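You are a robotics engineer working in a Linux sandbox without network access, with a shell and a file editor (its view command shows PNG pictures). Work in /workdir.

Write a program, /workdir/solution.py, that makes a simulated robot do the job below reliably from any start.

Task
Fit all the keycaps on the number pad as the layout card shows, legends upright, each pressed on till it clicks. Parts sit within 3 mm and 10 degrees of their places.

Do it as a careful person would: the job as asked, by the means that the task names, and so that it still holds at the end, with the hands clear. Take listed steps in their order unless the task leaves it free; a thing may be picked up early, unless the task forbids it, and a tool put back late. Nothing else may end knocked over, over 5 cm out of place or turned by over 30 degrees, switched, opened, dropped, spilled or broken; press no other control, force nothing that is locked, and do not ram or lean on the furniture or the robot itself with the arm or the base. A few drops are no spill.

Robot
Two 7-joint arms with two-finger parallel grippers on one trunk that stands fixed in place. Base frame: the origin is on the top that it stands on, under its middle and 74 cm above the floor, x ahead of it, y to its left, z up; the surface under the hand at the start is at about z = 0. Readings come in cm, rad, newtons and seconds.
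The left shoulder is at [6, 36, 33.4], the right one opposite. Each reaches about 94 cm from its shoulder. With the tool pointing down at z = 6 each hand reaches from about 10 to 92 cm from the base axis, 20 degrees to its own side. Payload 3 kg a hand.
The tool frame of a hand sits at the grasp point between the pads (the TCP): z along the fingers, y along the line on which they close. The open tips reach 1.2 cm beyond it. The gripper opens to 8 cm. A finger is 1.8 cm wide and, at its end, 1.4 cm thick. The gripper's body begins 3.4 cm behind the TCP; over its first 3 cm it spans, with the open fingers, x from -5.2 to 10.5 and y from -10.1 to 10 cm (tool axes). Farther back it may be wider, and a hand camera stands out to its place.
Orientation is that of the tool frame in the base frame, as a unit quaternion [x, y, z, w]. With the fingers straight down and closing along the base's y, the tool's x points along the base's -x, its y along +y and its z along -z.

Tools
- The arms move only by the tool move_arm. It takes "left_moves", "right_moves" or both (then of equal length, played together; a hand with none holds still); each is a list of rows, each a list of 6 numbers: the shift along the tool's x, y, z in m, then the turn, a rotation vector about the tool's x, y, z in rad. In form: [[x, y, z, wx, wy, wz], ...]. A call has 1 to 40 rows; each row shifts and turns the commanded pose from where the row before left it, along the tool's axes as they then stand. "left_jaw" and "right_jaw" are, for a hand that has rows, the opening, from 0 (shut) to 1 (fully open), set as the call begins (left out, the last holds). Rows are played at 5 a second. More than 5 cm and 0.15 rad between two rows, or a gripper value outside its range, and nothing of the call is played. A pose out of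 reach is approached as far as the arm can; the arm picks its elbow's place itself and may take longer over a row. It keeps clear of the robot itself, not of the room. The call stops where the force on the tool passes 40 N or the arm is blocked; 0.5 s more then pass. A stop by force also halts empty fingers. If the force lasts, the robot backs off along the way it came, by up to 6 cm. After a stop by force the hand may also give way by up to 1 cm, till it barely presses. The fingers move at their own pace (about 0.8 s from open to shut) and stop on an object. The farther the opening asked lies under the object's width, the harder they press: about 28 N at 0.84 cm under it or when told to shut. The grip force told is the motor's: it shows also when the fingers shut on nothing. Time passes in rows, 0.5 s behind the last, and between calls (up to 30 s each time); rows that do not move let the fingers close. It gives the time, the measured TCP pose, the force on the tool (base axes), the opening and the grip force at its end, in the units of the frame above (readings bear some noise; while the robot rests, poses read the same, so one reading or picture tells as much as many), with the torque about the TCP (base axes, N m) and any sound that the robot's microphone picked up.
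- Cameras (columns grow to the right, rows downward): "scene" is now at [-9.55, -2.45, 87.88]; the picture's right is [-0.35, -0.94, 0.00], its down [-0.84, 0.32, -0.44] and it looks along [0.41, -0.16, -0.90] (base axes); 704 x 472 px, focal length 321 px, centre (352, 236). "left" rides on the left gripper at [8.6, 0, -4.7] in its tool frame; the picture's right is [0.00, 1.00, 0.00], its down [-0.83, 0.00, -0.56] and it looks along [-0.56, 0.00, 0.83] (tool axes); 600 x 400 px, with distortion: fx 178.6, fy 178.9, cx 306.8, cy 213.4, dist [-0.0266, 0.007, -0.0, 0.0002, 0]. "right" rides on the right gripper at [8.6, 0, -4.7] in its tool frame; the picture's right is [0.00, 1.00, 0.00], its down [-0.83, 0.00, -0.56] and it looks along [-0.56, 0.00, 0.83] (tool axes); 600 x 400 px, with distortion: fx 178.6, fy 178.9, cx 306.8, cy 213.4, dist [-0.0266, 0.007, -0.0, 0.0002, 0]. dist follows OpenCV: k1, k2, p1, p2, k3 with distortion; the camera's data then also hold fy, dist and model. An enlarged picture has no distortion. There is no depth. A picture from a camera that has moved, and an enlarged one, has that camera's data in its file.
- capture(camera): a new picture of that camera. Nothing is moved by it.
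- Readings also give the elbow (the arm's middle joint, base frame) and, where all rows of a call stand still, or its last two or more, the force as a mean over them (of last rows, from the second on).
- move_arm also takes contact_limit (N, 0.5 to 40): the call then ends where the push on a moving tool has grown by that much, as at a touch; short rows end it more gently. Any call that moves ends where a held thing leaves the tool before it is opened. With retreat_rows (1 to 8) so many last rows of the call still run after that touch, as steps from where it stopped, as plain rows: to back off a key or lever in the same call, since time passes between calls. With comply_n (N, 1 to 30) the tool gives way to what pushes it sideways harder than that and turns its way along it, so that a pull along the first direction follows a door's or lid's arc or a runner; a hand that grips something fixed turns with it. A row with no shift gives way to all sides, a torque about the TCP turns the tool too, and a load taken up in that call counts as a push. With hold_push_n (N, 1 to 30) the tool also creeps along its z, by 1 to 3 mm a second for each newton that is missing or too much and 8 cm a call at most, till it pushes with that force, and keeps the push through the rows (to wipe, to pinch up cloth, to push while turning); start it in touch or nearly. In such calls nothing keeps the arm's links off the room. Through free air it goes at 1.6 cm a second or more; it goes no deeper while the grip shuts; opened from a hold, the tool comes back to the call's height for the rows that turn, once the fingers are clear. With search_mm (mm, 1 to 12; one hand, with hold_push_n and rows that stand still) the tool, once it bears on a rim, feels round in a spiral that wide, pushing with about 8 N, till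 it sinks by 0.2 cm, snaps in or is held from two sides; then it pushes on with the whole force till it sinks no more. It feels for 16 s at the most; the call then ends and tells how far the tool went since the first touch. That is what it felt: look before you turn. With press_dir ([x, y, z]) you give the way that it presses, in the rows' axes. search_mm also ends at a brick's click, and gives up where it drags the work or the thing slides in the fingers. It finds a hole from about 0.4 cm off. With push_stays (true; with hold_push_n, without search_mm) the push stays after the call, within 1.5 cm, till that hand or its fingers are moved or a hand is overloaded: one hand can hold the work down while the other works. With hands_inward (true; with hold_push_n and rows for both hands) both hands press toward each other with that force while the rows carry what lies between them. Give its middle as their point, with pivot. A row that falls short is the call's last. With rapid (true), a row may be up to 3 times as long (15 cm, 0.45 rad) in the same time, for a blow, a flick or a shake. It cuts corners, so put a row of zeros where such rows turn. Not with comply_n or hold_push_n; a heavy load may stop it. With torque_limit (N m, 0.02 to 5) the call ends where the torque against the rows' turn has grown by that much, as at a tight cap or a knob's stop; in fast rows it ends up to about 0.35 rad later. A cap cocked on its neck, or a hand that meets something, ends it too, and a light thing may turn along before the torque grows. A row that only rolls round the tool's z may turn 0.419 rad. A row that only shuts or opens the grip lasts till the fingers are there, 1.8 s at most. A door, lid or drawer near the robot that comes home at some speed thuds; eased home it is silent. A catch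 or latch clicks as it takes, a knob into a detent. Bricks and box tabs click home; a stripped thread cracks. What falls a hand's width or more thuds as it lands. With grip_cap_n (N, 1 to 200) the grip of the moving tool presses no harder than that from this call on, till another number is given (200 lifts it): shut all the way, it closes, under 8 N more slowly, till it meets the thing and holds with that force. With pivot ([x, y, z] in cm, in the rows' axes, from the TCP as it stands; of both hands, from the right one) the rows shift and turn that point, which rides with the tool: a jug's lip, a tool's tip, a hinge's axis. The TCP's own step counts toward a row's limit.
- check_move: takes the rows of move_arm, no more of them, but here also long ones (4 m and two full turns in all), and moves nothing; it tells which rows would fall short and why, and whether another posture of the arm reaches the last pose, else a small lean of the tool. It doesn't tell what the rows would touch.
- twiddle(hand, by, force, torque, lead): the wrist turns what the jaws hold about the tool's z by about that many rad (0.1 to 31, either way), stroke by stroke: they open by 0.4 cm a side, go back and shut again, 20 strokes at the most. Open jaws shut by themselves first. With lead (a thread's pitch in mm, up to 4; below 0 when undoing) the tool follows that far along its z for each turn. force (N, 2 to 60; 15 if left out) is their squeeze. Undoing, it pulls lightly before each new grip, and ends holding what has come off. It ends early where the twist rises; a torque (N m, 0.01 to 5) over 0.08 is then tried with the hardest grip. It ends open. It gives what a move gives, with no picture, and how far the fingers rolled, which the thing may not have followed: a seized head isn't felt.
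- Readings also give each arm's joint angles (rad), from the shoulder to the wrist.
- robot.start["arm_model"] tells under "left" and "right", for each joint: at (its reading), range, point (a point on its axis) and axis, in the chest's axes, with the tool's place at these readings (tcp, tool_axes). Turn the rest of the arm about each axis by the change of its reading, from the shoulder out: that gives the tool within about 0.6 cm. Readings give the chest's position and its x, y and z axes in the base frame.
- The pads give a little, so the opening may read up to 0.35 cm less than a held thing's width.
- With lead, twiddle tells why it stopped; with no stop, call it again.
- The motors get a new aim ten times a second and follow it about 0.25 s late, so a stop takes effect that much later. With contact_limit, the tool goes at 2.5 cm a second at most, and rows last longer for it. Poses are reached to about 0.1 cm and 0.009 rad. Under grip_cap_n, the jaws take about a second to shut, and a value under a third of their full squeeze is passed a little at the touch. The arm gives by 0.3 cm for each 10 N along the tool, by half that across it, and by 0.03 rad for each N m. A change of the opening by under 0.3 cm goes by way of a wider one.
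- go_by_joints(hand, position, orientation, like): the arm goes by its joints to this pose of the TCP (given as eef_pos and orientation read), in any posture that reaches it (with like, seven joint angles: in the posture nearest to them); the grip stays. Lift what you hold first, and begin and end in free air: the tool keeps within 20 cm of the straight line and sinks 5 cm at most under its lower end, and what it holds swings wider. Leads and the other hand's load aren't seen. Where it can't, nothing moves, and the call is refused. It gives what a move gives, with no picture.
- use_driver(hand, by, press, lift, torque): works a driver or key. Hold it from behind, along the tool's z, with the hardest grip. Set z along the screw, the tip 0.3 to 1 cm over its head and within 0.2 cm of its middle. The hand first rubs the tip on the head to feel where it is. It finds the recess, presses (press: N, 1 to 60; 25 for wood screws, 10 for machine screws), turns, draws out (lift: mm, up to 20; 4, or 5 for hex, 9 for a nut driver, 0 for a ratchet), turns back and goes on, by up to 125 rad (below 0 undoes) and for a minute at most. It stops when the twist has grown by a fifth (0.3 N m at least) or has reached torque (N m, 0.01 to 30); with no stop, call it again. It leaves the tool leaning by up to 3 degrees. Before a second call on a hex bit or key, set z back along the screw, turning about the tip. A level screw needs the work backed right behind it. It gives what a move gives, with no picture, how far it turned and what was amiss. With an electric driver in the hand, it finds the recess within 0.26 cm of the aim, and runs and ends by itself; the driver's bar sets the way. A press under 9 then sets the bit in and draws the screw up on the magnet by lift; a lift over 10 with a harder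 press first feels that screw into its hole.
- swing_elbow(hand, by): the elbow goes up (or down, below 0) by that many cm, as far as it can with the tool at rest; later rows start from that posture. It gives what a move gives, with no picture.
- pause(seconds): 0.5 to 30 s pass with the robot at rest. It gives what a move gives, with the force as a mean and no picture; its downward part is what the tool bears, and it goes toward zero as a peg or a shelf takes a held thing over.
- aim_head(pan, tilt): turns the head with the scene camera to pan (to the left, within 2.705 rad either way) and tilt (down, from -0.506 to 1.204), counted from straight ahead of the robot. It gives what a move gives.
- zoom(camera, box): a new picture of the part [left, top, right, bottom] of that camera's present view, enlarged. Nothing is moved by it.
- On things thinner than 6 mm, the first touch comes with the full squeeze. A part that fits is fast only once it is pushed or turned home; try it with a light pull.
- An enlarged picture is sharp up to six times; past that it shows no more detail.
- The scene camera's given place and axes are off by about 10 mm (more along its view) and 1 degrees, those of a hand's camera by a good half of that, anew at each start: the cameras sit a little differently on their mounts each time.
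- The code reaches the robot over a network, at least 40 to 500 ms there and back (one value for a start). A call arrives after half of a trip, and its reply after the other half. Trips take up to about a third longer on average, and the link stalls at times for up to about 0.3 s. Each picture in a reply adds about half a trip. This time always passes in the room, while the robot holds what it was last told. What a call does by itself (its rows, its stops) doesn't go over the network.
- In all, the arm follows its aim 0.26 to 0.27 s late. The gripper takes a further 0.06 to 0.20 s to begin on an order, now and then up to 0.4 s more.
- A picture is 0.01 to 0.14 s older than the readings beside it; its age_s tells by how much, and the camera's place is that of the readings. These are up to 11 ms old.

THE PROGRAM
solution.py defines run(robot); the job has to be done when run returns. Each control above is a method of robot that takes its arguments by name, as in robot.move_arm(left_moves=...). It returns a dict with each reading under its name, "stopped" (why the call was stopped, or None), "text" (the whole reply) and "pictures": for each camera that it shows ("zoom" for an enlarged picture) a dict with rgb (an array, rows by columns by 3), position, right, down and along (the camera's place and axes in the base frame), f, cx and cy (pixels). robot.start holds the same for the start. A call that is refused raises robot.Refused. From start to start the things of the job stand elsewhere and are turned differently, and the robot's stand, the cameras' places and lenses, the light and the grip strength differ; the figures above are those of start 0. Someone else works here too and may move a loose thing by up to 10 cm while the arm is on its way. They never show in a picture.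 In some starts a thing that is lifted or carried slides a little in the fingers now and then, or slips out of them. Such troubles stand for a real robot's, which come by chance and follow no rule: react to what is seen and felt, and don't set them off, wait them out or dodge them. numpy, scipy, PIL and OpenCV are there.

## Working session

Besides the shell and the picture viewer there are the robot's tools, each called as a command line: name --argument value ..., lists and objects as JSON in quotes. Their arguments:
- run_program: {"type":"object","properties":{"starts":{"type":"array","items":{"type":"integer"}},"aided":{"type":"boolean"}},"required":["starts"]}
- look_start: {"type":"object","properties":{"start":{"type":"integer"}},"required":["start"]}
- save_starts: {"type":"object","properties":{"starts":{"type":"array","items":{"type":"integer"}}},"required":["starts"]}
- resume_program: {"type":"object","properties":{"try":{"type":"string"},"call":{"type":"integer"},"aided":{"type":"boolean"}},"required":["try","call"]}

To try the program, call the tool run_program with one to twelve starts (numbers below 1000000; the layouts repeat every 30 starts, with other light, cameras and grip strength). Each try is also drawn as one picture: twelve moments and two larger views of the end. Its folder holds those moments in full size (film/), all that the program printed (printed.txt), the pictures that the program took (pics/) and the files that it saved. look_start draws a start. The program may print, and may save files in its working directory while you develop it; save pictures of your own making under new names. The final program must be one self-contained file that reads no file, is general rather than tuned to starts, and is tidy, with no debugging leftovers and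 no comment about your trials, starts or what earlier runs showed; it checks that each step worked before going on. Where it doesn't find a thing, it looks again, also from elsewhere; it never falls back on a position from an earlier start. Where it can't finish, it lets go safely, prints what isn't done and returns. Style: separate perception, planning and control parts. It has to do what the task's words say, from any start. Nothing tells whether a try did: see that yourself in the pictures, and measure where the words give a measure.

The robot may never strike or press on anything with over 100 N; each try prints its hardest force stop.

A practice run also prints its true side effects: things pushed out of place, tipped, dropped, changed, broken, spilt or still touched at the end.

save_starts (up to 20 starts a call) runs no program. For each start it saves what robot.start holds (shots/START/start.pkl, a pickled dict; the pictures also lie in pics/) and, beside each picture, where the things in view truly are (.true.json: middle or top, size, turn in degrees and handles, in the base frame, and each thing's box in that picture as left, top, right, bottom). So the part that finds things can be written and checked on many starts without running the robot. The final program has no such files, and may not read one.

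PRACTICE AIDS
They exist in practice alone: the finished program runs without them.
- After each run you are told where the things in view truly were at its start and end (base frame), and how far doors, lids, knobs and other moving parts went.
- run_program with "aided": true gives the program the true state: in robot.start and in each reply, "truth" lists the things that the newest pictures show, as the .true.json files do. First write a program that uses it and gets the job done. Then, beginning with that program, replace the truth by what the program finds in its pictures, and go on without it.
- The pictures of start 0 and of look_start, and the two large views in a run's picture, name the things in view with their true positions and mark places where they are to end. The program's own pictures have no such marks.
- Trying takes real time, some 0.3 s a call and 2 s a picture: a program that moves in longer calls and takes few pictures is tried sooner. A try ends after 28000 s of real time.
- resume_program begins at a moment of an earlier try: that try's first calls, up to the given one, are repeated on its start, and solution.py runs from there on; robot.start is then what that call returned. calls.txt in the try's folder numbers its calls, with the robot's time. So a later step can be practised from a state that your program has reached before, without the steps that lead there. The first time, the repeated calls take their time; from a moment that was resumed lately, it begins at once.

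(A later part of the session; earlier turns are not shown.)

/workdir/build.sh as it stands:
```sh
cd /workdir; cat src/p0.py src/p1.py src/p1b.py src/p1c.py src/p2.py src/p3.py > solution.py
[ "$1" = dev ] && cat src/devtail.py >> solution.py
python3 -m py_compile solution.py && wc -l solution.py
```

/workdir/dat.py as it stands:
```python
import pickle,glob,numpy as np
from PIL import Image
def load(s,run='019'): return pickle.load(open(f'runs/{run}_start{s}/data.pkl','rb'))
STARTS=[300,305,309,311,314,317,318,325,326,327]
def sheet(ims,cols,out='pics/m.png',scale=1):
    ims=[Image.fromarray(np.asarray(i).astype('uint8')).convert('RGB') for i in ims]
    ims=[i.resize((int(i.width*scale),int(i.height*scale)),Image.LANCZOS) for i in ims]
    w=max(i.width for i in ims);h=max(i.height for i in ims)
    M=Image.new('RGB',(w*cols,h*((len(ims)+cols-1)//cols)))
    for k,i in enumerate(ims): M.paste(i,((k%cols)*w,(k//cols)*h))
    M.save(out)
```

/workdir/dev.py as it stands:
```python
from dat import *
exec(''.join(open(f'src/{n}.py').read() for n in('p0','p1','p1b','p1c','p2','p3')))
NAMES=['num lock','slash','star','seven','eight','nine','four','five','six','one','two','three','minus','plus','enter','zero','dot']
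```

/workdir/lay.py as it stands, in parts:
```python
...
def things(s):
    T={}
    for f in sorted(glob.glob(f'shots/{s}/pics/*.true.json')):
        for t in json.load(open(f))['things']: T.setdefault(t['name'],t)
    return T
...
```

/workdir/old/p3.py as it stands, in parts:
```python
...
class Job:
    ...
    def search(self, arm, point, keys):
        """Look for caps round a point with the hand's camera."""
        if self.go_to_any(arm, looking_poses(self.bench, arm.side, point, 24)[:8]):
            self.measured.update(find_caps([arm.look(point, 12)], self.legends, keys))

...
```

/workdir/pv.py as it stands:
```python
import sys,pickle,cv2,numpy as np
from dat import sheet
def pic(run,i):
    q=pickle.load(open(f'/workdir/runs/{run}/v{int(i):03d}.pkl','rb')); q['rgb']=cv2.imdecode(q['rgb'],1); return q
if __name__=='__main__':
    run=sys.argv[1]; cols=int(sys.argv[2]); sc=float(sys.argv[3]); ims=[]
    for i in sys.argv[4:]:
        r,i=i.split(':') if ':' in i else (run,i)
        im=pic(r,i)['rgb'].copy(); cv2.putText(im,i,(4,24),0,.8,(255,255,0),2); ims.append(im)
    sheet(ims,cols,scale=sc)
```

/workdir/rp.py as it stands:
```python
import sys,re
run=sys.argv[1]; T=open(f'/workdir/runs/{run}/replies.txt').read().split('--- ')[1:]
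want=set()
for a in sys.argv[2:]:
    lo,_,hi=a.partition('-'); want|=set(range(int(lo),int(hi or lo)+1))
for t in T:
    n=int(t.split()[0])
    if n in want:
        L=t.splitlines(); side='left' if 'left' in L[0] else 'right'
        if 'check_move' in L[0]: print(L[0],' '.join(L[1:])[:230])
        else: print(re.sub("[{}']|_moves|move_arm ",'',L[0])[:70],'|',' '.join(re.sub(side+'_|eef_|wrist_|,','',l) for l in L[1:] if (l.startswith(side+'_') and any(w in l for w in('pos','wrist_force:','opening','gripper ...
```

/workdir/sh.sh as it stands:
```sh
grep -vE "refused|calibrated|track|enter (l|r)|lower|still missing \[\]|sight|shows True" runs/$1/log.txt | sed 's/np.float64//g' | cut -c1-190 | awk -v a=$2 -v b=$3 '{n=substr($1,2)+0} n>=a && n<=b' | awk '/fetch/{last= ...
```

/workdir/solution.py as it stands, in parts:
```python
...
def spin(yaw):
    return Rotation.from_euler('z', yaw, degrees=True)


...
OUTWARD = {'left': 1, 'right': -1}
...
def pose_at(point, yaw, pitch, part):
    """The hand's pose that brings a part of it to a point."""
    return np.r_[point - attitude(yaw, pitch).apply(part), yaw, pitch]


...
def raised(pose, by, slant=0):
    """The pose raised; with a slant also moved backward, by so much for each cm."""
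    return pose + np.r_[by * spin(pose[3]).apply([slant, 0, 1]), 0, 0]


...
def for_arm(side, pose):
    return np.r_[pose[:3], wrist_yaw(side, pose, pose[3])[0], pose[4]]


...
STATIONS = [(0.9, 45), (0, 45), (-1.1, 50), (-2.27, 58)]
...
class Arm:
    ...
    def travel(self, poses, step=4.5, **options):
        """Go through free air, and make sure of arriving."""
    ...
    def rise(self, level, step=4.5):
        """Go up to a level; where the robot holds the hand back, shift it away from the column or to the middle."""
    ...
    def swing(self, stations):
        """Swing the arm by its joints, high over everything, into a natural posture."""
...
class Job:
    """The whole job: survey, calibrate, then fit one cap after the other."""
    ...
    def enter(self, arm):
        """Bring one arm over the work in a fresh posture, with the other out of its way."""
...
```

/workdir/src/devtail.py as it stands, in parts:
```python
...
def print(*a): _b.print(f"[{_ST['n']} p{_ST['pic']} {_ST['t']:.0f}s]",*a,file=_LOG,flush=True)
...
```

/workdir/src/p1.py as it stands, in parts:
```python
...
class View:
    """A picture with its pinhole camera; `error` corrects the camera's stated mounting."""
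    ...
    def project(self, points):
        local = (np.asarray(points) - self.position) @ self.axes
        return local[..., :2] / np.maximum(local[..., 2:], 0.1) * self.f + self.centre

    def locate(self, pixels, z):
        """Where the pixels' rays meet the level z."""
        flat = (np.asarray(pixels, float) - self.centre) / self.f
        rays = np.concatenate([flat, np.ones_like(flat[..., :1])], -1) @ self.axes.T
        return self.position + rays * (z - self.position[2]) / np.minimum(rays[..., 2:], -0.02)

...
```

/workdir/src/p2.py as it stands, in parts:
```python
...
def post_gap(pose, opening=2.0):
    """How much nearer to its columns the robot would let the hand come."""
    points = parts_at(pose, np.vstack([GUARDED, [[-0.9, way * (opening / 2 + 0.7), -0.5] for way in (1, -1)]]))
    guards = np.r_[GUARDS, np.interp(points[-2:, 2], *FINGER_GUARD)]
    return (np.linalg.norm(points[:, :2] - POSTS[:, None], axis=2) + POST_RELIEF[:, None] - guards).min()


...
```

```bash
cd /workdir && sh sh.sh 039_start3012 0 130 | cut -c1-260; grep -n "^\[89[0-9]\|^\[90[0-3]" runs/039_start3012/log.txt | cut -c1-150 | head -12; python3 rp.py 039_start3012 891-899 | cut -c1-330;  python3 pv.py 039_start3012 4 0.55 30 31 177 178 179 180 183 186
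```

```text
[25 p15 20s] survey Pad(x=26.199999999999996, y=-5.7999999999995, yaw=-90) 16 trays 2 boards 3 tents [[[49.4, -28.6], [47.1, 11.9]], [[52.9, 24.5], [52.8, 65.2]]] areas [[9.0, 0.0, 0.0], [18
[78 p29 108s] scan [9.0, 0.0, 0.0] ['six']
[81 p30 115s]   spots [[7.3, -2.3, 0.7], [27.4, -6.5, 2.3]]
[81 p30 115s] inspect [7.3, -2.3, 0.7] ['six']
[96 p35 128s]   stray six 5 1536 0.642 ([7.2, -2.39, 0.47], 'tilt', 5, ('err', [0.0, 0.01, -0.13], 179.3, 'tilt', 0))
[96 p35 128s]   still missing ['six']
[96 p35 128s] inspect [27.4, -6.5, 2.3] ['six']
[111 p40 146s]   stray six 5 20962 inf None
[111 p40 146s]   still missing ['six']
[111 p40 146s] scan [18.0, 38.0, 0.0] ['six']
[114 p41 151s]   spots [[26.8, 30.0, 0.7], [26.7, 26.5, 0.7]]
[114 p41 151s] inspect [26.8, 30.0, 0.7] ['six']
[129 p46 169s]   stray six 5 1536 inf None
[129 p46 169s]   still missing ['six']
[129 p46 169s] inspect [26.7, 26.5, 0.7] ['six']
276:[890 p178 1467s]   still missing []
277:[890 p178 1467s] fetch left six [7.1, -2.3, 0.6] -166 tilt 0 (0, -14, 1.8, -0.1, [0.71, 0.0], 0, '')
278:[891 p178 1467s]   refused
279:[891 p178 1467s] fetch left six [7.1, -2.3, 0.6] -166 tilt 0 (105, 32, 2.15, -0.2, [-0.9, -2.48], 0, 'push')
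280:[894 p179 1479s]   sight [7.21, -2.3, 0.0] -165.6 ('err', [0.01, 0.1, -0.03], 0.4, 'tilt', 0)
281:[897 p179 1483s] !! setback: the left arm fell short
282:[898 p179 1485s]   enter left
283:[900 p179 1489s] fetch left six [7.2, -2.3, 0.6] -166 tilt 0 (105, 36, 2.15, -0.2, [-0.9, -2.48], 0, 'push')
284:[901 p179 1489s]   refused
285:[901 p179 1489s] fetch left six [7.2, -2.3, 0.6] -166 tilt 0 (90, 28, 1.8, -0.1, [-0.72, 0.0], 0, '')
286:[902 p179 1489s]   refused
287:[902 p179 1489s] fetch left six [7.2, -2.3, 0.6] -166 tilt 0 (105, 41, 2.15, -0.2, [-0.9, -2.48], 0, 'push')
891 check_move {'left_moves': 9} left hand would fall short: row 7, 8 (row 7: the arm would meet the robot's body; short by 0.6 cm and 0.0 rad; another posture of the arm reaches the last pose)
892 check_move {'left_moves': 5} every row is in reach
893 left: 4, left_jaw: 0.9875 | pos: [10.64 -3.11 6.03] force: [-0.1 -0.9 0.0] opening: 7.96 gripper_force: 0.0
894 zoom camera: left, box: [205, 196, 347, 291] | 
895 left: 5 | pos: [9.88 -1.66 4.13] force: [-0.2 -0.4 0.4] opening: 7.96 gripper_force: 0.1 left hand out of reach approached as far as the arm can: row 4 (row 4: the arm would meet the robot's body; short by 0.9 cm and 0.0 rad)
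896 left: 3 | pos: [9.88 -1.67 4.14] force: [-0.1 -0.1 0.7] opening: 7.96 gripper_force: 0.1 left hand out of reach approached as far as the arm can: row 1 (row 1: the arm would meet the robot's body; short by 0.6 cm and 0.0 rad)
897 left: 3 | pos: [9.88 -1.66 4.14] force: [0.4 0.2 -0.1] opening: 7.96 gripper_force: 0.1 left hand out of reach approached as far as the arm can: row 1 (row 1: the arm would meet the robot's body; short by 0.6 cm and 0.0 rad)
898 left: 6 | pos: [9.9 -1.66 7.98] force: [0.8 0.0 0.3] opening: 7.96 gripper_force: 0.0
899 left: 9 | pos: [9.96 -1.58 38.0] force: [0.3 -0.2 0.0] opening: 7.96 gripper_force: 0.0
```

View /workdir/pics/m.png

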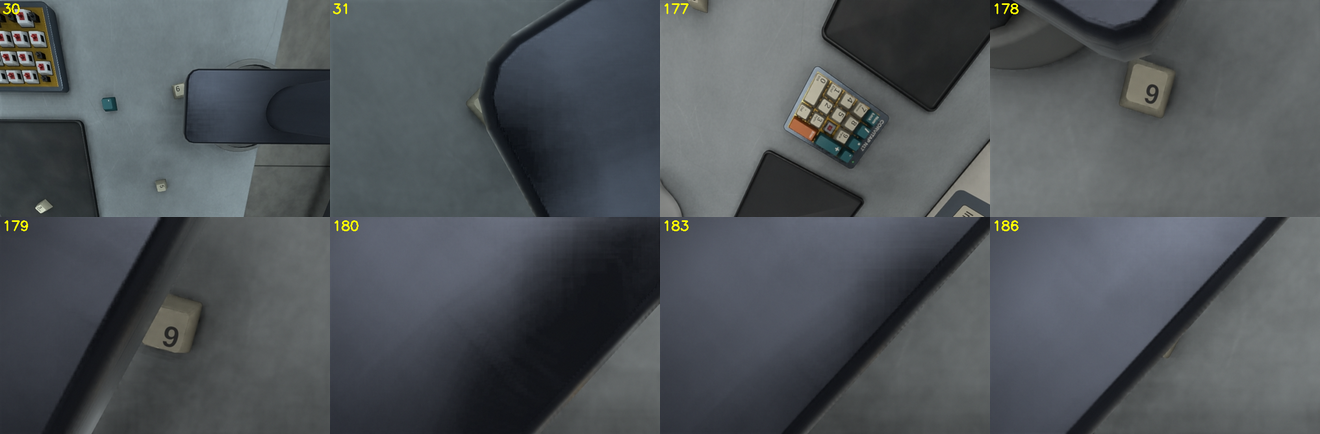

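```bash
cd /workdir && python3 pv.py 039_start3012 3 0.75 30 31 32 33 34 35 178 181 182; python3 - <<'E'
from dev import *
from pv import pic
for i in (30,31,32,33,34,35,178,179,180,181,182):
    p=pic('039_start3012',i); print(i,np.round(p['position'],1),np.round(p['along'],2),round(p['f']),p['rgb'].shape)
E
```

```text
30 [ 8.9  0.1 24.2] [-0.    0.33 -0.94] 278 (396, 600, 3)
31 [ 7.2 -2.2 16.9] [ 0.16  0.28 -0.95] 690 (396, 600, 3)
32 [14.8 -2.1 15.8] [ 0.16  0.28 -0.95] 565 (396, 600, 3)
33 [ 7.2  5.4 15.8] [ 0.28  0.16 -0.95] 569 (396, 600, 3)
34 [ 0.8 -5.9 15.9] [ 0.28  0.16 -0.94] 764 (396, 600, 3)
35 [ 7.3 -9.6 15.8] [ 0.28  0.16 -0.94] 689 (396, 600, 3)
178 [ 8.  -2.9 16.7] [ 0.17 -0.28 -0.94] 690 (396, 600, 3)
179 [ 8.3  1.1 14.6] [ 0.03 -0.03 -1.  ] 737 (396, 600, 3)
180 [ 6.7  1.8 15.4] [-0.08  0.08 -0.99] 738 (396, 600, 3)
181 [ 7.2 -2.3 23.9] [ 0.18 -0.28 -0.94] 280 (396, 600, 3)
182 [ 7.6 -2.7 16.6] [ 0.17 -0.28 -0.94] 690 (396, 600, 3)
```

View /workdir/pics/m.png

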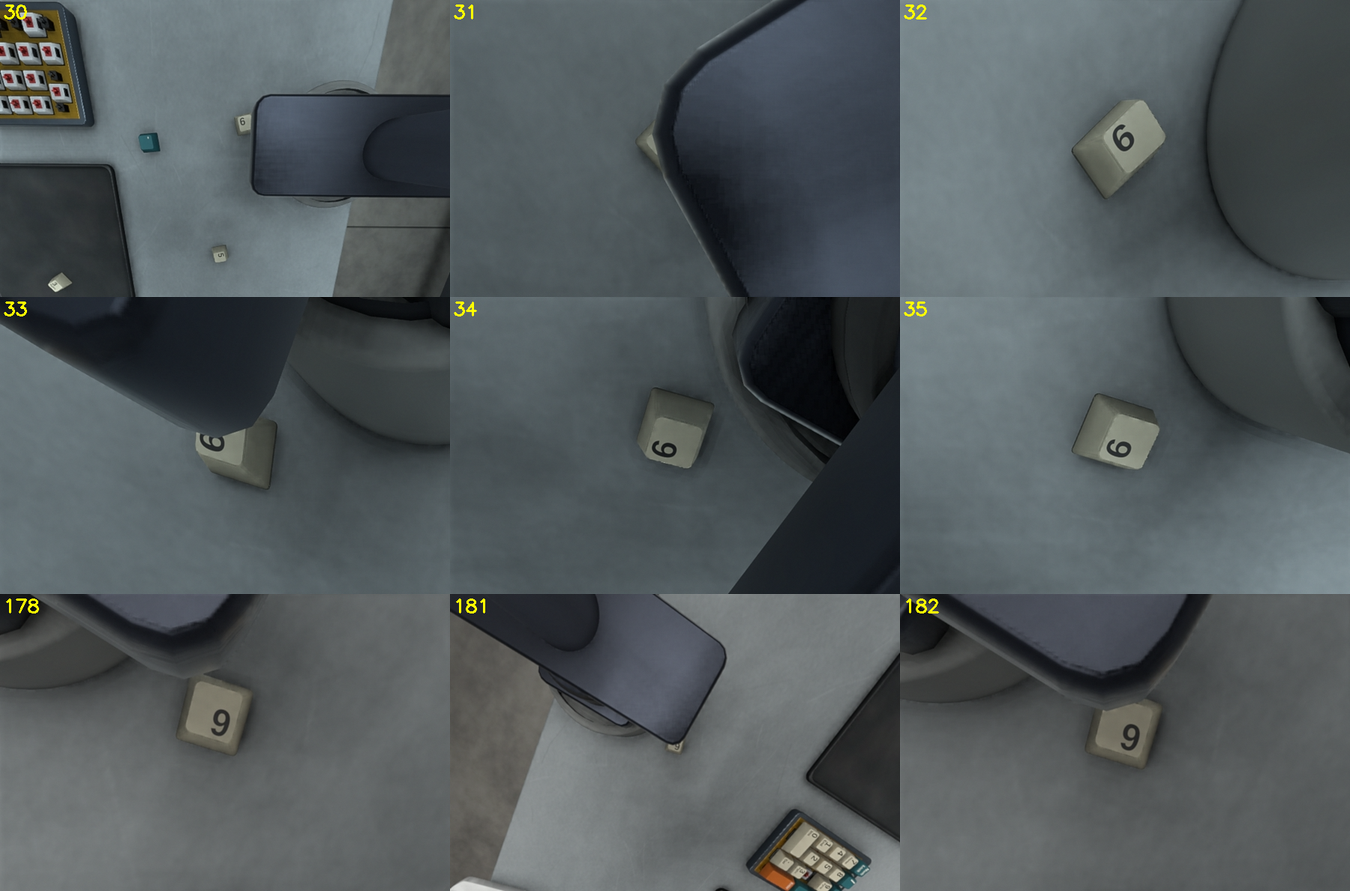

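```bash
cd /workdir && python3 - <<'E'
from dev import *
from pv import pic
V={i:View(pic('039_start3012',i)) for i in (30,31,33,178,181,182,179,34)}
def tri(obs):
    r=least_squares(lambda p:np.concatenate([V[i].project(p)-np.array(px)/.75 for i,px in obs]),[7,0,8]); return np.round(r.x,2),np.round(r.fun,1)
print(tri([(30,(256,98)),(181,(682-450,742-594)),(31,(668-450,95)),(182,(1112-900,700-594))]))
print(tri([(30,(254,192)),(181,(726-450,653-594))]))
for z in (6,8,10,12): print(z,np.round(V[30].locate(np.array([(252,146),(350,95),(350,196),(364,146)])/.75,z),1).tolist())
print('base',np.round(V[30].locate(np.array([(340,81),(330,206),(305,92)])/.75,0),1).tolist())
E
python3 pv.py 039_start3012 2 1 30 181; ls start0/pics runs/039_start3012/film
```

```text
(array([ 7.28, -2.5 , 11.78]), array([  2.5,  -1.4, -16.3,   5. , -12.5,  33.9, -31.7,   5.9]))
(array([ 7.44,  2.33, 12.28]), array([-2.2, -1.5, -0.9, -1.6]))
6 [[6.9, -0.2, 6.0], [-0.5, -3.8, 6.0], [-2.0, 4.0, 6.0], [-2.3, -0.2, 6.0]]
8 [[7.1, -0.2, 8.0], [0.5, -3.4, 8.0], [-0.8, 3.5, 8.0], [-1.1, -0.2, 8.0]]
10 [[7.3, -0.1, 10.0], [1.6, -3.0, 10.0], [0.4, 3.1, 10.0], [0.1, -0.1, 10.0]]
12 [[7.5, -0.1, 12.0], [2.6, -2.5, 12.0], [1.6, 2.7, 12.0], [1.4, -0.1, 12.0]]
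base [[-2.3, -6.3, 0.0], [-3.4, 6.5, 0.0], [1.0, -5.4, 0.0]]
runs/039_start3012/film:
00_0s.png
01_53s.png
02_102s.png
03_216s.png
04_339s.png
05_524s.png
06_721s.png
07_890s.png
08_1100s.png
09_1395s.png
10_1676s.png
11_2012s.png

start0/pics:
000_left.json
000_left.png
000_right.json
000_right.png
000_scene.json
000_scene.png
```

View /workdir/runs/039_start3012/film.png

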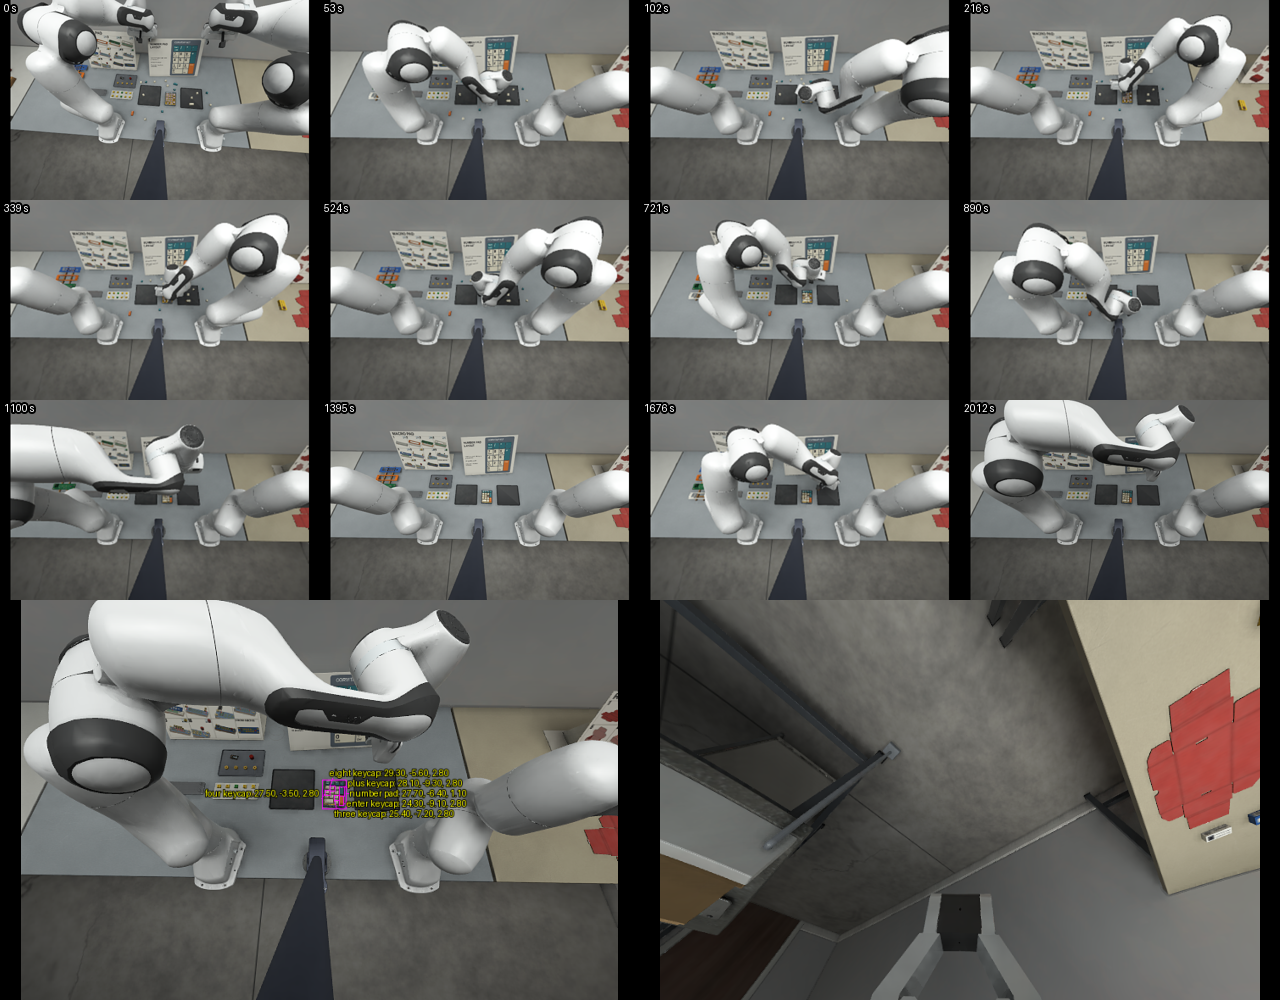

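```bash
cd /workdir && cat src/x6.py; cat src/x4.py | head -60; python3 -c "
from pv import pic
for i in (1,2,3): print(pic('039_start3012',i)['position'])"
```

```text
def _run(robot):
    job=Job(robot); L,R=job.arms
    for arm in job.arms: arm.rise(38)
    for arm in sorted(job.arms, key=lambda arm: -arm.position[1] * OUTWARD[arm.side]):
        arm.swing(STATIONS[1:]); arm.parked=True
    out=[]; rng=np.random.default_rng(int(abs(robot.start['left_eef_pos'][0])*100))
    for arm in (L,R):
        job.enter(arm)
        for opening in (2.5,8):
            arm.move([],opening=opening,still=5)
            for i in range(130):
                base=rng.choice(['left','right']) if i%3==0 else arm.side
                b=-OUTWARD[base]*rng.uniform(-5,105)
                u=spin(b).apply([1,0,0]); lev=rng.choice([0.3,0.5,0.8,1.5,2.5,4,6])
                B=np.r_[SHOULDERS[base][:2],lev]; pitch=rng.uniform(36,58); th=rng.uniform(-55,55); part=[-.9,0,1.2]
                ps=[for_arm(arm.side,pose_at(B+d*u,b+th,pitch,part)) for d in (19,17,9)]
                for p in ps: p[3]=ps[2][3]
                pre=[raised(ps[0],8)+[6,0,0,0,0]]
                rows=[r for r,_,_ in arm.rows(pre+ps,25,50)]
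                try: t=robot.check_move(**{arm.side+'_moves':rows})['text']
                except robot.Refused as e: t='refused'
                out.append((arm.side,base,opening,b,lev,pitch,th,ps[2],len(rows),t))
    _pickle.dump(out,open('guard.pkl','wb'))
def _run(robot):
    job=Job(robot); L,R=job.arms
    for arm in job.arms: arm.rise(38)
    for arm in sorted(job.arms, key=lambda arm: -arm.position[1] * OUTWARD[arm.side]):
        arm.swing(STATIONS[1:]); arm.parked=True
    job.scene()
    def true(k):
        t=_truth(k); return Cap(k,np.array(t['centre'])-[0,0,.6],spin(t['yaw'])),t.get('tilt')
    def upd(arm): robot.capture(camera=arm.side)
    ks=[k for k in KEYS if _truth(k)]
    P={k:true(k)[0].position for k in ks}
    def lonely(k): return min(np.linalg.norm(P[k]-P[j]) for j in ks if j!=k)
    arm=R; job.enter(arm)
    sq=min([k for k in ks if not cap_size(k).any() and P[k][2]<.2 and lonely(k)>4],key=lambda k:np.linalg.norm(P[k]-[20,-8,0]))
    lg=min([k for k in ks if cap_size(k).any()],key=lambda k:np.linalg.norm(P[k]-[28,-5,0]))
    print(NAMES[sq],P[sq],NAMES[lg],P[lg])
    def trial(k,pitch,px,level,askew=0,lengthwise=False,cap_n=8):
        cap,tilt=true(k)
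        if tilt and tilt>10: print('tilted',tilt); return
        tw=[t for t in(0,90,180,270) if not cap_size(k).any() or (cap_size(k)[0 if t%180 else 1]>0)==lengthwise]
        tw=min(tw,key=lambda t:abs(wrap(cap.yaw+t+askew-60)))+askew
        w=np.ptp(cap.points@spin(cap.yaw+tw).apply([0,1,0]))
        g=Grip(tw,pitch,w,np.array([px,0,1.2]),level,3); take=g.pose(arm.side,cap); pt=parts_at(take,g.part)
        try:
            arm.travel([raised(take,5)],opening=g.opening); arm.travel([raised(take,1.5)],1.0); arm.settle(g.part,pt+[0,0,1.5],.1,.3,3)
            arm.lower(arm.at(g.part)[2]-pt[2],5,.2); arm.settle(g.part,pt,.15,.05,4)
            s=arm.move([],opening=0,still=3,grip_cap_n=cap_n); o=arm.opening; F=_ST['L'][arm.side+'_wrist_force']; G=_ST['L'][arm.side+'_gripper_force']
            base=arm.pose.copy()
            s2=arm.move([raised(base,.6)],.2,still=1); o2=arm.opening
            s3=arm.move([raised(base,4),raised(base,4)+[0,3,0,0,0],raised(base,4)],1.5,still=2); o3=arm.opening
            upd(arm); c2,t2=true(k)
            print(NAMES[k],'pitch',pitch,'px',px,'lev',level,'askew',askew,'len',lengthwise,'cap',cap_n,'| open',o,o2,o3,'F',F,G,'| moved',_r(c2.position-cap.position-[0,0,4],1),'tilt',t2,[x and x[:30] for x in(s,s2,s3)])
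            arm.travel([raised(base,.5)],1.0); arm.lower(.5,3); arm.set_fingers(g.opening); arm.travel([raised(base,5)],1.5)
        except Setback as e:
            arm.set_fingers(g.opening); arm.rise(7)
        upd(arm)
    def drag(k,pitch,off,force,ang):
        cap,tilt=true(k)
        if tilt and tilt>10: print('tilted',tilt); return
        yaw=60; d=spin(yaw+ang).apply([1,0,0]); part=np.array([-.9,-4.7,1.2])
        pt=cap.position+[0,0,CAP_HEIGHT]+off*d; p=for_arm(arm.side,pose_at(pt,yaw,pitch,part))
        try:
            arm.travel([raised(p,5)],opening=8); arm.travel([raised(p,.6)],1.0); arm.settle(part,pt+[0,0,.6],.1,.2,3)
            arm.lower(.9,2,.08); z=arm.at(part)[2]; F0=_ST['L'][arm.side+'_wrist_force']; a=arm.at(part)
            s=arm.move([arm.pose+np.r_[3*d,0,0]],.25,hold_push_n=force,press_dir=arm.turn.inv().apply([0,0,-1]).round(3).tolist()); F=_ST['L'][arm.side+'_wrist_force']; b=arm.at(part)
            arm.resume(); arm.rise(7,1.0); upd(arm); c2,t2=true(k)
            print('drag',NAMES[k],pitch,off,force,ang,'z',round(z,2),F0,F,'finger',_r(b-a),'cap',_r(c2.position-cap.position),round(wrap(c2.yaw-cap.yaw)),t2,s)
        except Setback as e: arm.rise(7)
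    for a in ((0,0,-.2),(15,-.19,-.2),(15,-.7,-.15),(15,-.7,.17),(-14,.7,-.15),(-14,.7,.17),(25,-.7,-.15),(0,0,.17),(15,-.7,-.15,30),(15,-.7,-.15,45),(25,-.7,-.15,15),(0,0,-.2,0,False,5)):
        trial(sq,*a)
    for a in ((15,-.7,-.15,0,True),(15,-.7,.17,0,True),(-14,.7,-.15,0,True),(15,-.7,-.15,0,False),(15,-.7,-.15,15,True),(25,-.7,-.15,15,False),(0,0,-.2,0,True)):
        trial(lg,*a)
    for a in ((42,0,2,45),(42,0,3,225),(42,.3,2,-45),(42,.3,2,135),(42,.4,3,0),(42,0,1.5,180)):
        drag(sq,*a)
    for a in ((42,0,2,45),(42,.3,2,225)):
        drag(lg,*a)
[-9.850e+00  1.000e-02  8.731e+01]
[-9.850e+00  1.000e-02  8.731e+01]
[-9.850e+00  1.000e-02  8.731e+01]
```

```bash
cd /workdir && cat > src/x7.py <<'E'
def _run(robot):
    job=Job(robot); L,R=job.arms
    for arm in job.arms: arm.rise(38)
    for arm in sorted(job.arms, key=lambda arm: -arm.position[1] * OUTWARD[arm.side]):
        arm.swing(STATIONS[1:]); arm.parked=True
    out=[]; arm=L
    job.enter(arm)
    for pan in (0,1.57,-1.57,2.7):
        arm.travel([for_arm('left',np.array([30,0,30,0,15.]))],opening=2.5)
        robot.aim_head(pan=pan,tilt=1.2)
        robot.capture(camera='left')
        rng=np.random.default_rng(1)
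        for i in range(110):
            b=rng.uniform(-75,75); u=spin(b).apply([1,0,0]); lev=rng.choice([0.5,0.5,2,6,10])
            pitch=rng.choice([-28,-14,15,15,28,40,50]); th=rng.uniform(-180,180) if pitch<30 else rng.uniform(-70,70); part=[0,0,1.2]
            ps=[for_arm(arm.side,pose_at(np.array([0,0,lev])+d*u,b+th,pitch,part)) for d in (24,22,0)]
            for p in ps: p[3]=ps[2][3]
            rows=[r for r,_,_ in arm.rows([raised(ps[0],8)]+ps,25,50)]
            try: t=robot.check_move(**{arm.side+'_moves':rows})['text']
            except robot.Refused as e: t='refused'
            out.append((pan,b,lev,pitch,th,ps[2],len(rows),t))
    _pickle.dump(out,open('guard.pkl','wb'))
E
sh build.sh dev; cat src/x7.py >> solution.py
```

```text
1915 solution.py
```

run_program --starts '[3012]'

```text
start 3012: the program ran to its end; ended at 128 s after 463 calls; force stops 0; side effects: none; picture: runs/040_start3012/film.png
truly, at the start (base frame, cm): number pad middle [27.8, -6.5, 1.1], turned -90.0 degrees; num lock keycap middle [36.8, -9.7, 0.6], turned -60.0 degrees; slash keycap middle [42.3, 15.2, 0.6], turned -7.0 degrees; star keycap middle [35.7, -36.7, 0.6], turned 76.0 degrees; minus keycap middle [16.8, -0.6, 0.6], turned 95.0 degrees; seven keycap middle [34.6, -28.4, 1.0], turned -173.0 degrees; nine keycap middle [44.7, -1.8, 0.6], turned 83.0 degrees; plus keycap middle [42.1, -10.4, 0.6], turned 169.0 degrees; four keycap middle [25.1, -38.5, 0.6], turned -121.0 degrees; five keycap middle [9.7, 11.9, 0.6], turned 102.0 degrees; one keycap middle [43.0, 7.8, 0.6], turned -104.0 degrees; two keycap middle [40.0, -3.7, 0.6], turned -33.0 degrees; enter keycap middle [13.5, 22.4, 0.6], turned -94.0 degrees; zero keycap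 middle [24.5, -23.4, 1.0], turned -87.0 degrees; dot keycap middle [41.6, 19.4, 0.6], turned -92.0 degrees; layout card middle [59.3, -7.6, 13.3], turned -86.0 degrees
truly, at the end (base frame, cm): number pad middle [27.8, -6.5, 1.1], turned -90.0 degrees; num lock keycap middle [36.8, -9.7, 0.6], turned -60.0 degrees; slash keycap middle [42.3, 15.2, 0.6], turned -7.0 degrees; star keycap middle [35.7, -36.7, 0.6], turned 76.0 degrees; minus keycap middle [16.8, -0.6, 0.6], turned 95.0 degrees; seven keycap middle [34.6, -28.4, 1.0], turned -173.0 degrees; eight keycap middle [30.1, -23.8, 1.0], turned 93.0 degrees; nine keycap middle [44.7, -1.8, 0.6], turned 83.0 degrees; plus keycap middle [42.1, -10.4, 0.6], turned 169.0 degrees; four keycap middle [25.1, -38.5, 0.6], turned -121.0 degrees; five keycap middle [9.7, 11.9, 0.6], turned 102.0 degrees; six keycap middle [7.2, -2.4, 0.6], turned -166.0 degrees; one keycap middle [43.0, 7.8, 0.6], turned -104.0 degrees; two keycap middle [40.0, -3.7, 0.6], turned -33.0 degrees; three keycap middle [29.7, 15.8, 1.0], turned 122.0 degrees; enter keycap middle [13.5, 22.4, 0.6], turned -94.0 degrees
0 events; [8 p0 18s]   enter left
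[463 p4 107s] real 328
```

```bash
cd /workdir && python3 pv.py 040_start3012 2 0.8 1 2 3 4; cat > v34.py <<'E'
from dev import *
import pickle
O=pickle.load(open('runs/040_start3012/guard.pkl','rb'))
def stop(o):
    pan,b,lev,pitch,th,p,n,t=o
    if 'fall short' not in t: return None
    m=re.search(r'row ([\d, ]+) \(row (\d+): (.*?); short by ([\d.]+)',t)
    if not m or int(m[2])!=n: return 'x'
    return float(m[4]),m[3]
for i in range(110):
    r=[stop(O[i+110*k]) for k in range(4)]; pan,b,lev,pitch,th,p,n,t=O[i]
    if all(isinstance(x,tuple) and 'body' in x[1] for x in r):
        u=spin(b).apply([1,0,0]); ds=np.arange(22,0,-.1); pred=next(d for d in ds if post_gap(p+np.r_[d*u,0,0],2.5)<0)
        print(f'b{b:4.0f} z{lev:4.1f} p{pitch:3d} th{th:4.0f} pred {pred:4.1f}',[x[0] for x in r])
E
python3 v34.py | sort -k1.2n | head -70
```

```text
b -59 z 0.5 p-14 th -78 pred 13.7 [14.9, 14.9, 14.9, 14.9]
b -50 z 0.5 p 15 th -66 pred 11.0 [11.0, 11.0, 11.0, 11.0]
b -47 z10.0 p 15 th -97 pred 13.5 [12.2, 12.2, 12.2, 12.2]
b -45 z 0.5 p 50 th  36 pred  4.6 [5.5, 5.5, 5.5, 5.5]
b -43 z 0.5 p 15 th -13 pred 10.1 [11.1, 11.1, 11.1, 11.1]
b -43 z 6.0 p 28 th 110 pred 13.7 [13.4, 13.4, 13.4, 13.4]
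b -38 z 6.0 p 40 th -40 pred  5.1 [5.1, 5.1, 5.1, 5.1]
b -34 z10.0 p-28 th  52 pred 12.1 [21.8, 21.8, 21.8, 21.8]
b -33 z 2.0 p 15 th  21 pred 10.3 [10.0, 10.0, 10.0, 10.0]
b -33 z 2.0 p 15 th 173 pred 12.5 [10.9, 10.9, 10.9, 10.9]
b -33 z 6.0 p-14 th 169 pred  6.1 [5.5, 5.5, 5.5, 5.5]
b -32 z 0.5 p 40 th -35 pred  5.5 [5.8, 5.8, 5.8, 5.8]
b -32 z 6.0 p-28 th  87 pred 13.0 [11.7, 11.7, 11.7, 11.7]
b -29 z 0.5 p 15 th 159 pred 11.8 [12.0, 12.0, 12.0, 12.0]
b -28 z 6.0 p 15 th  28 pred  9.6 [7.1, 7.1, 7.1, 7.1]
b -26 z 2.0 p 40 th -28 pred  5.8 [6.8, 6.8, 6.8, 6.8]
b -24 z10.0 p 15 th-109 pred 12.7 [11.0, 11.0, 11.0, 11.0]
b -21 z10.0 p 28 th -43 pred  5.0 [4.8, 4.8, 4.8, 4.8]
b -21 z10.0 p 40 th -66 pred  5.9 [5.4, 5.4, 5.4, 5.4]
b -20 z 0.5 p 15 th -48 pred  6.3 [8.7, 8.7, 8.7, 8.7]
b -18 z 6.0 p 15 th-174 pred 12.5 [8.6, 8.6, 8.6, 8.6]
b -17 z 0.5 p-28 th-151 pred  4.9 [6.2, 6.2, 6.2, 6.2]
b -17 z 6.0 p 40 th  15 pred  6.1 [4.4, 4.4, 4.4, 4.4]
b -12 z 2.0 p 28 th -16 pred  8.1 [7.3, 7.3, 7.3, 7.3]
b -11 z 6.0 p 28 th-124 pred 12.6 [13.1, 13.1, 13.1, 13.1]
b  -8 z 2.0 p 15 th  -8 pred 10.2 [10.0, 10.0, 10.0, 10.0]
b  -7 z10.0 p-28 th -35 pred 12.9 [9.2, 9.2, 9.2, 9.2]
b  -2 z 2.0 p-14 th-132 pred  6.6 [8.3, 8.3, 8.3, 8.3]
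b  -1 z 2.0 p 50 th -30 pred  4.2 [7.0, 7.0, 7.0, 7.0]
b  -0 z 0.5 p 15 th  27 pred  8.8 [9.9, 9.9, 9.9, 9.9]
b   1 z 0.5 p 40 th -29 pred  5.9 [5.6, 5.6, 5.6, 5.6]
b   1 z 6.0 p 15 th  91 pred 12.6 [11.7, 11.7, 11.7, 11.7]
b   2 z 0.5 p-28 th  44 pred 11.3 [14.7, 14.7, 14.7, 14.7]
b   2 z 6.0 p 50 th -50 pred  4.6 [5.6, 5.6, 5.6, 5.6]
b   6 z 0.5 p 15 th 165 pred 12.2 [12.1, 12.1, 12.1, 12.1]
b  11 z 2.0 p-14 th 163 pred  5.8 [7.4, 7.4, 7.4, 7.4]
b  14 z10.0 p-14 th 122 pred  6.8 [5.5, 5.5, 5.5, 5.5]
b  15 z 0.5 p-14 th -85 pred 12.9 [14.6, 14.6, 14.6, 14.6]
b  16 z 0.5 p 40 th  18 pred  6.1 [5.4, 5.4, 5.4, 5.4]
b  18 z 2.0 p-14 th -36 pred 10.9 [8.8, 8.8, 8.8, 8.8]
b  19 z10.0 p 28 th   8 pred  8.2 [5.6, 5.6, 5.6, 5.6]
b  20 z 2.0 p 28 th-168 pred 16.4 [13.7, 13.7, 13.7, 13.7]
b  22 z10.0 p 50 th -21 pred  4.2 [2.6, 2.6, 2.6, 2.6]
b  23 z 0.5 p 28 th-168 pred 16.4 [13.9, 13.9, 13.9, 13.9]
b  26 z 2.0 p 28 th-121 pred 13.3 [14.6, 14.6, 14.6, 14.6]
b  28 z 0.5 p 15 th-152 pred 11.3 [11.7, 11.7, 11.7, 11.7]
b  33 z 2.0 p 40 th -31 pred  6.2 [7.0, 7.0, 7.0, 7.0]
b  34 z 2.0 p 28 th -25 pred  8.3 [7.0, 7.0, 7.0, 7.0]
b  37 z10.0 p 15 th-105 pred 13.3 [11.5, 11.5, 11.5, 11.5]
b  40 z 6.0 p 15 th-126 pred 12.2 [10.6, 10.6, 10.6, 10.6]
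b  43 z10.0 p-14 th 109 pred  9.0 [11.0, 11.0, 11.0, 11.0]
b  50 z 0.5 p-28 th 117 pred  6.3 [8.1, 8.1, 8.1, 8.1]
b  52 z 0.5 p 50 th -67 pred  4.6 [7.6, 7.6, 7.6, 7.6]
b  52 z10.0 p-28 th  84 pred 12.5 [10.9, 10.9, 10.9, 10.9]
```

View /workdir/pics/m.png

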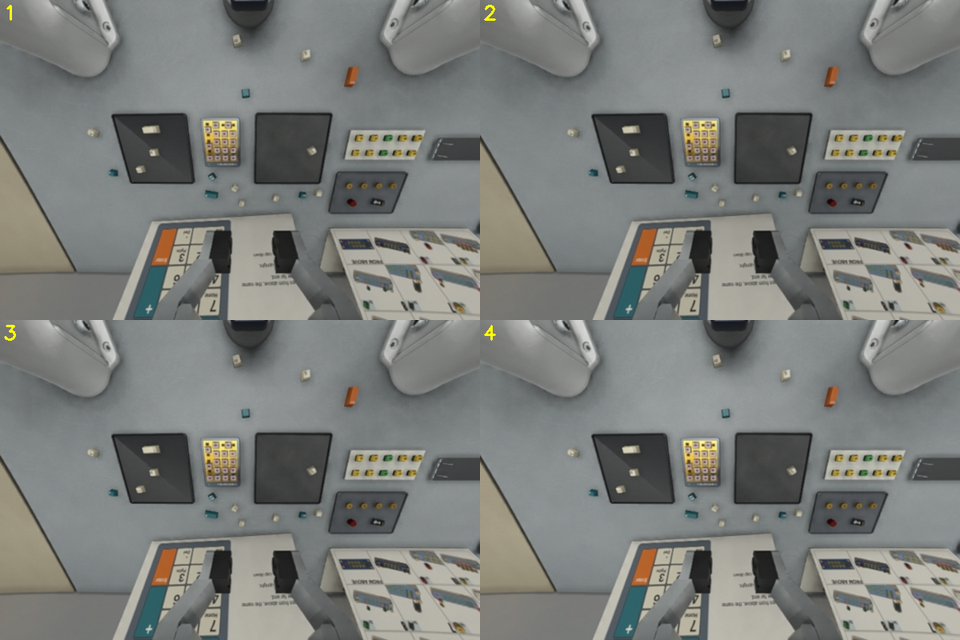

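```bash
cd /workdir && cat lay.py v15.py; python3 - <<'E'
import lay,numpy as np
for s in range(30):
    T=lay.things(s); r=[(k[:-7],v['centre'][:2],v['yaw']) for k,v in T.items() if 'keycap' in k and np.hypot(*v['centre'][:2])<11.5]
    n=sum('keycap' in k for k in T)
    if r or n<17: print(s,n,r)
E
```

```text
import json,glob,numpy as np
def things(s):
    T={}
    for f in sorted(glob.glob(f'shots/{s}/pics/*.true.json')):
        for t in json.load(open(f))['things']: T.setdefault(t['name'],t)
    return T
if __name__=='__main__':
  for s in range(30):
    T=things(s); caps={k.replace(' keycap',''):v for k,v in T.items() if 'keycap' in k}
    card=[v for k,v in T.items() if 'layout' in k]
    pad=T['number pad']; out=f"{s} n={len(caps)} pad {pad['centre'][:2]} {pad['yaw']}"
    if card:
        c=card[0]; a=np.radians(c['yaw']); ex=np.array([np.cos(a),np.sin(a)]); ey=np.array([-ex[1],ex[0]])
        d=[]
        for k,v in caps.items():
            q=np.array(v['centre'][:2])-c['centre'][:2]; u,w=q@ex,q@ey
            d.append((round(np.hypot(max(0,abs(u)-21),max(0,abs(w)-9.65)),1),round(u),k))
        out+=f" card {sorted(d)[:3]}"
    P=np.array([v['centre'][:2] for v in caps.values()])
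    D=np.linalg.norm(P[:,None]-P[None],axis=2)+np.eye(len(P))*99
    a=np.radians(pad['yaw']); ex=np.array([np.cos(a),np.sin(a)]); ey=np.array([-ex[1],ex[0]]); q=P-pad['centre'][:2]
    dp=np.hypot(np.maximum(0,abs(q@ex)-4.5),np.maximum(0,abs(q@ey)-5.85))
    out+=f" nn {D.min():.1f} pad {dp.min():.1f} mast {P[np.argmin(np.linalg.norm(P,axis=1))]} base {np.linalg.norm(np.c_[P[:,0]-6,abs(P[:,1])-36],axis=1).min():.1f}"
    print(out.replace('np.float64',''))
from dev import *
from pv import pic
import time,lay
for s in (5,9,14,17,324,327,303,321,313,320):
    T0=lay.things(s%30); p=T0['number pad']; pad=Pad(*p['centre'][:2],p['yaw'])
    caps={k:Cap(k,np.array(T0[n+' keycap']['centre'])-[0,0,.6],spin(T0[n+' keycap']['yaw']),(1,1)) for k,n in enumerate(NAMES) if n+' keycap' in T0}
    tents,trays,boards=[],[],[]
    if s<30:
        vs=[View(pic(f'026_start{s}',i)) for i in range(1,20)]; i=max(i for i,v in enumerate(vs) if v.f<400 and v.position[2]>70); wide=vs[i]
        L=[Legend(*l) for l in pickle.load(open(f'runs/026_start{s}/legends.pkl','rb'))]
        seen=find_caps(vs[i+1:i+13],L,set(KEYS)); M=SceneMap()
        for k in seen:
            if k in caps: M.learn(seen[k].position,caps[k].position)
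        tents=[M(f) for f in find_tents(wide)]; trays,boards=find_flat_things(wide,pad)
        trays=[Frame(*M([t.x,t.y]),t.yaw) for t in trays]; boards=[(Frame(*M([t.x,t.y]),t.yaw),sd) for t,sd in boards]
        print(s,len(seen),'seen')
    B=Bench(tents,trays,boards,pad,set(),caps)
    for k,c in caps.items():
        if np.linalg.norm(from_post(c.middle))<15 and not any(cheapest_first(seating_grips(B,sd,c)) for sd in SHOULDERS):
            t=time.time(); o=cheapest_first([(cost,sd,g) for sd in SHOULDERS for cost,g in fetching_grips(B,sd,c)])
            print(s,NAMES[k],c.middle[:2],len(o),round(time.time()-t,1),[(round(float(cost),1),sd[0],round(wrap(c.yaw+g.twist)),g.twist%90,g.pitch,round(float(g.part[1]),1),round(float(g.inset),1),g.slant,'P'*int(g.pushes),round(float(g.level),2),round(float(B.room(g.pose(sd,c),g.opening)/3),2)) for cost,sd,g in o[:3]])
0 15 [('eight', [6.2, -6.5], -139.0), ('one', [7.8, 6.3], 149.0)]
1 15 []
2 15 []
3 15 []
4 15 [('star', [8.6, -4.6], -140.0)]
5 15 []
6 15 [('minus', [7.4, 8.2], 91.0)]
7 15 [('four', [7.1, -9.0], 9.0), ('three', [10.6, 3.2], 159.0)]
8 15 []
9 15 [('plus', [7.4, -7.3], -138.0)]
10 15 [('eight', [7.3, -7.4], 13.0)]
11 12 []
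12 15 []
13 15 []
14 15 []
15 15 []
16 15 [('enter', [8.9, 6.3], -48.0)]
17 14 []
18 15 []
19 15 []
20 15 []
21 15 []
22 15 []
23 15 [('star', [7.2, 7.2], -76.0)]
24 15 []
25 15 []
26 10 [('plus', [8.5, -7.0], -78.0)]
27 15 [('enter', [5.9, 7.2], -54.0)]
28 13 []
29 15 []
```

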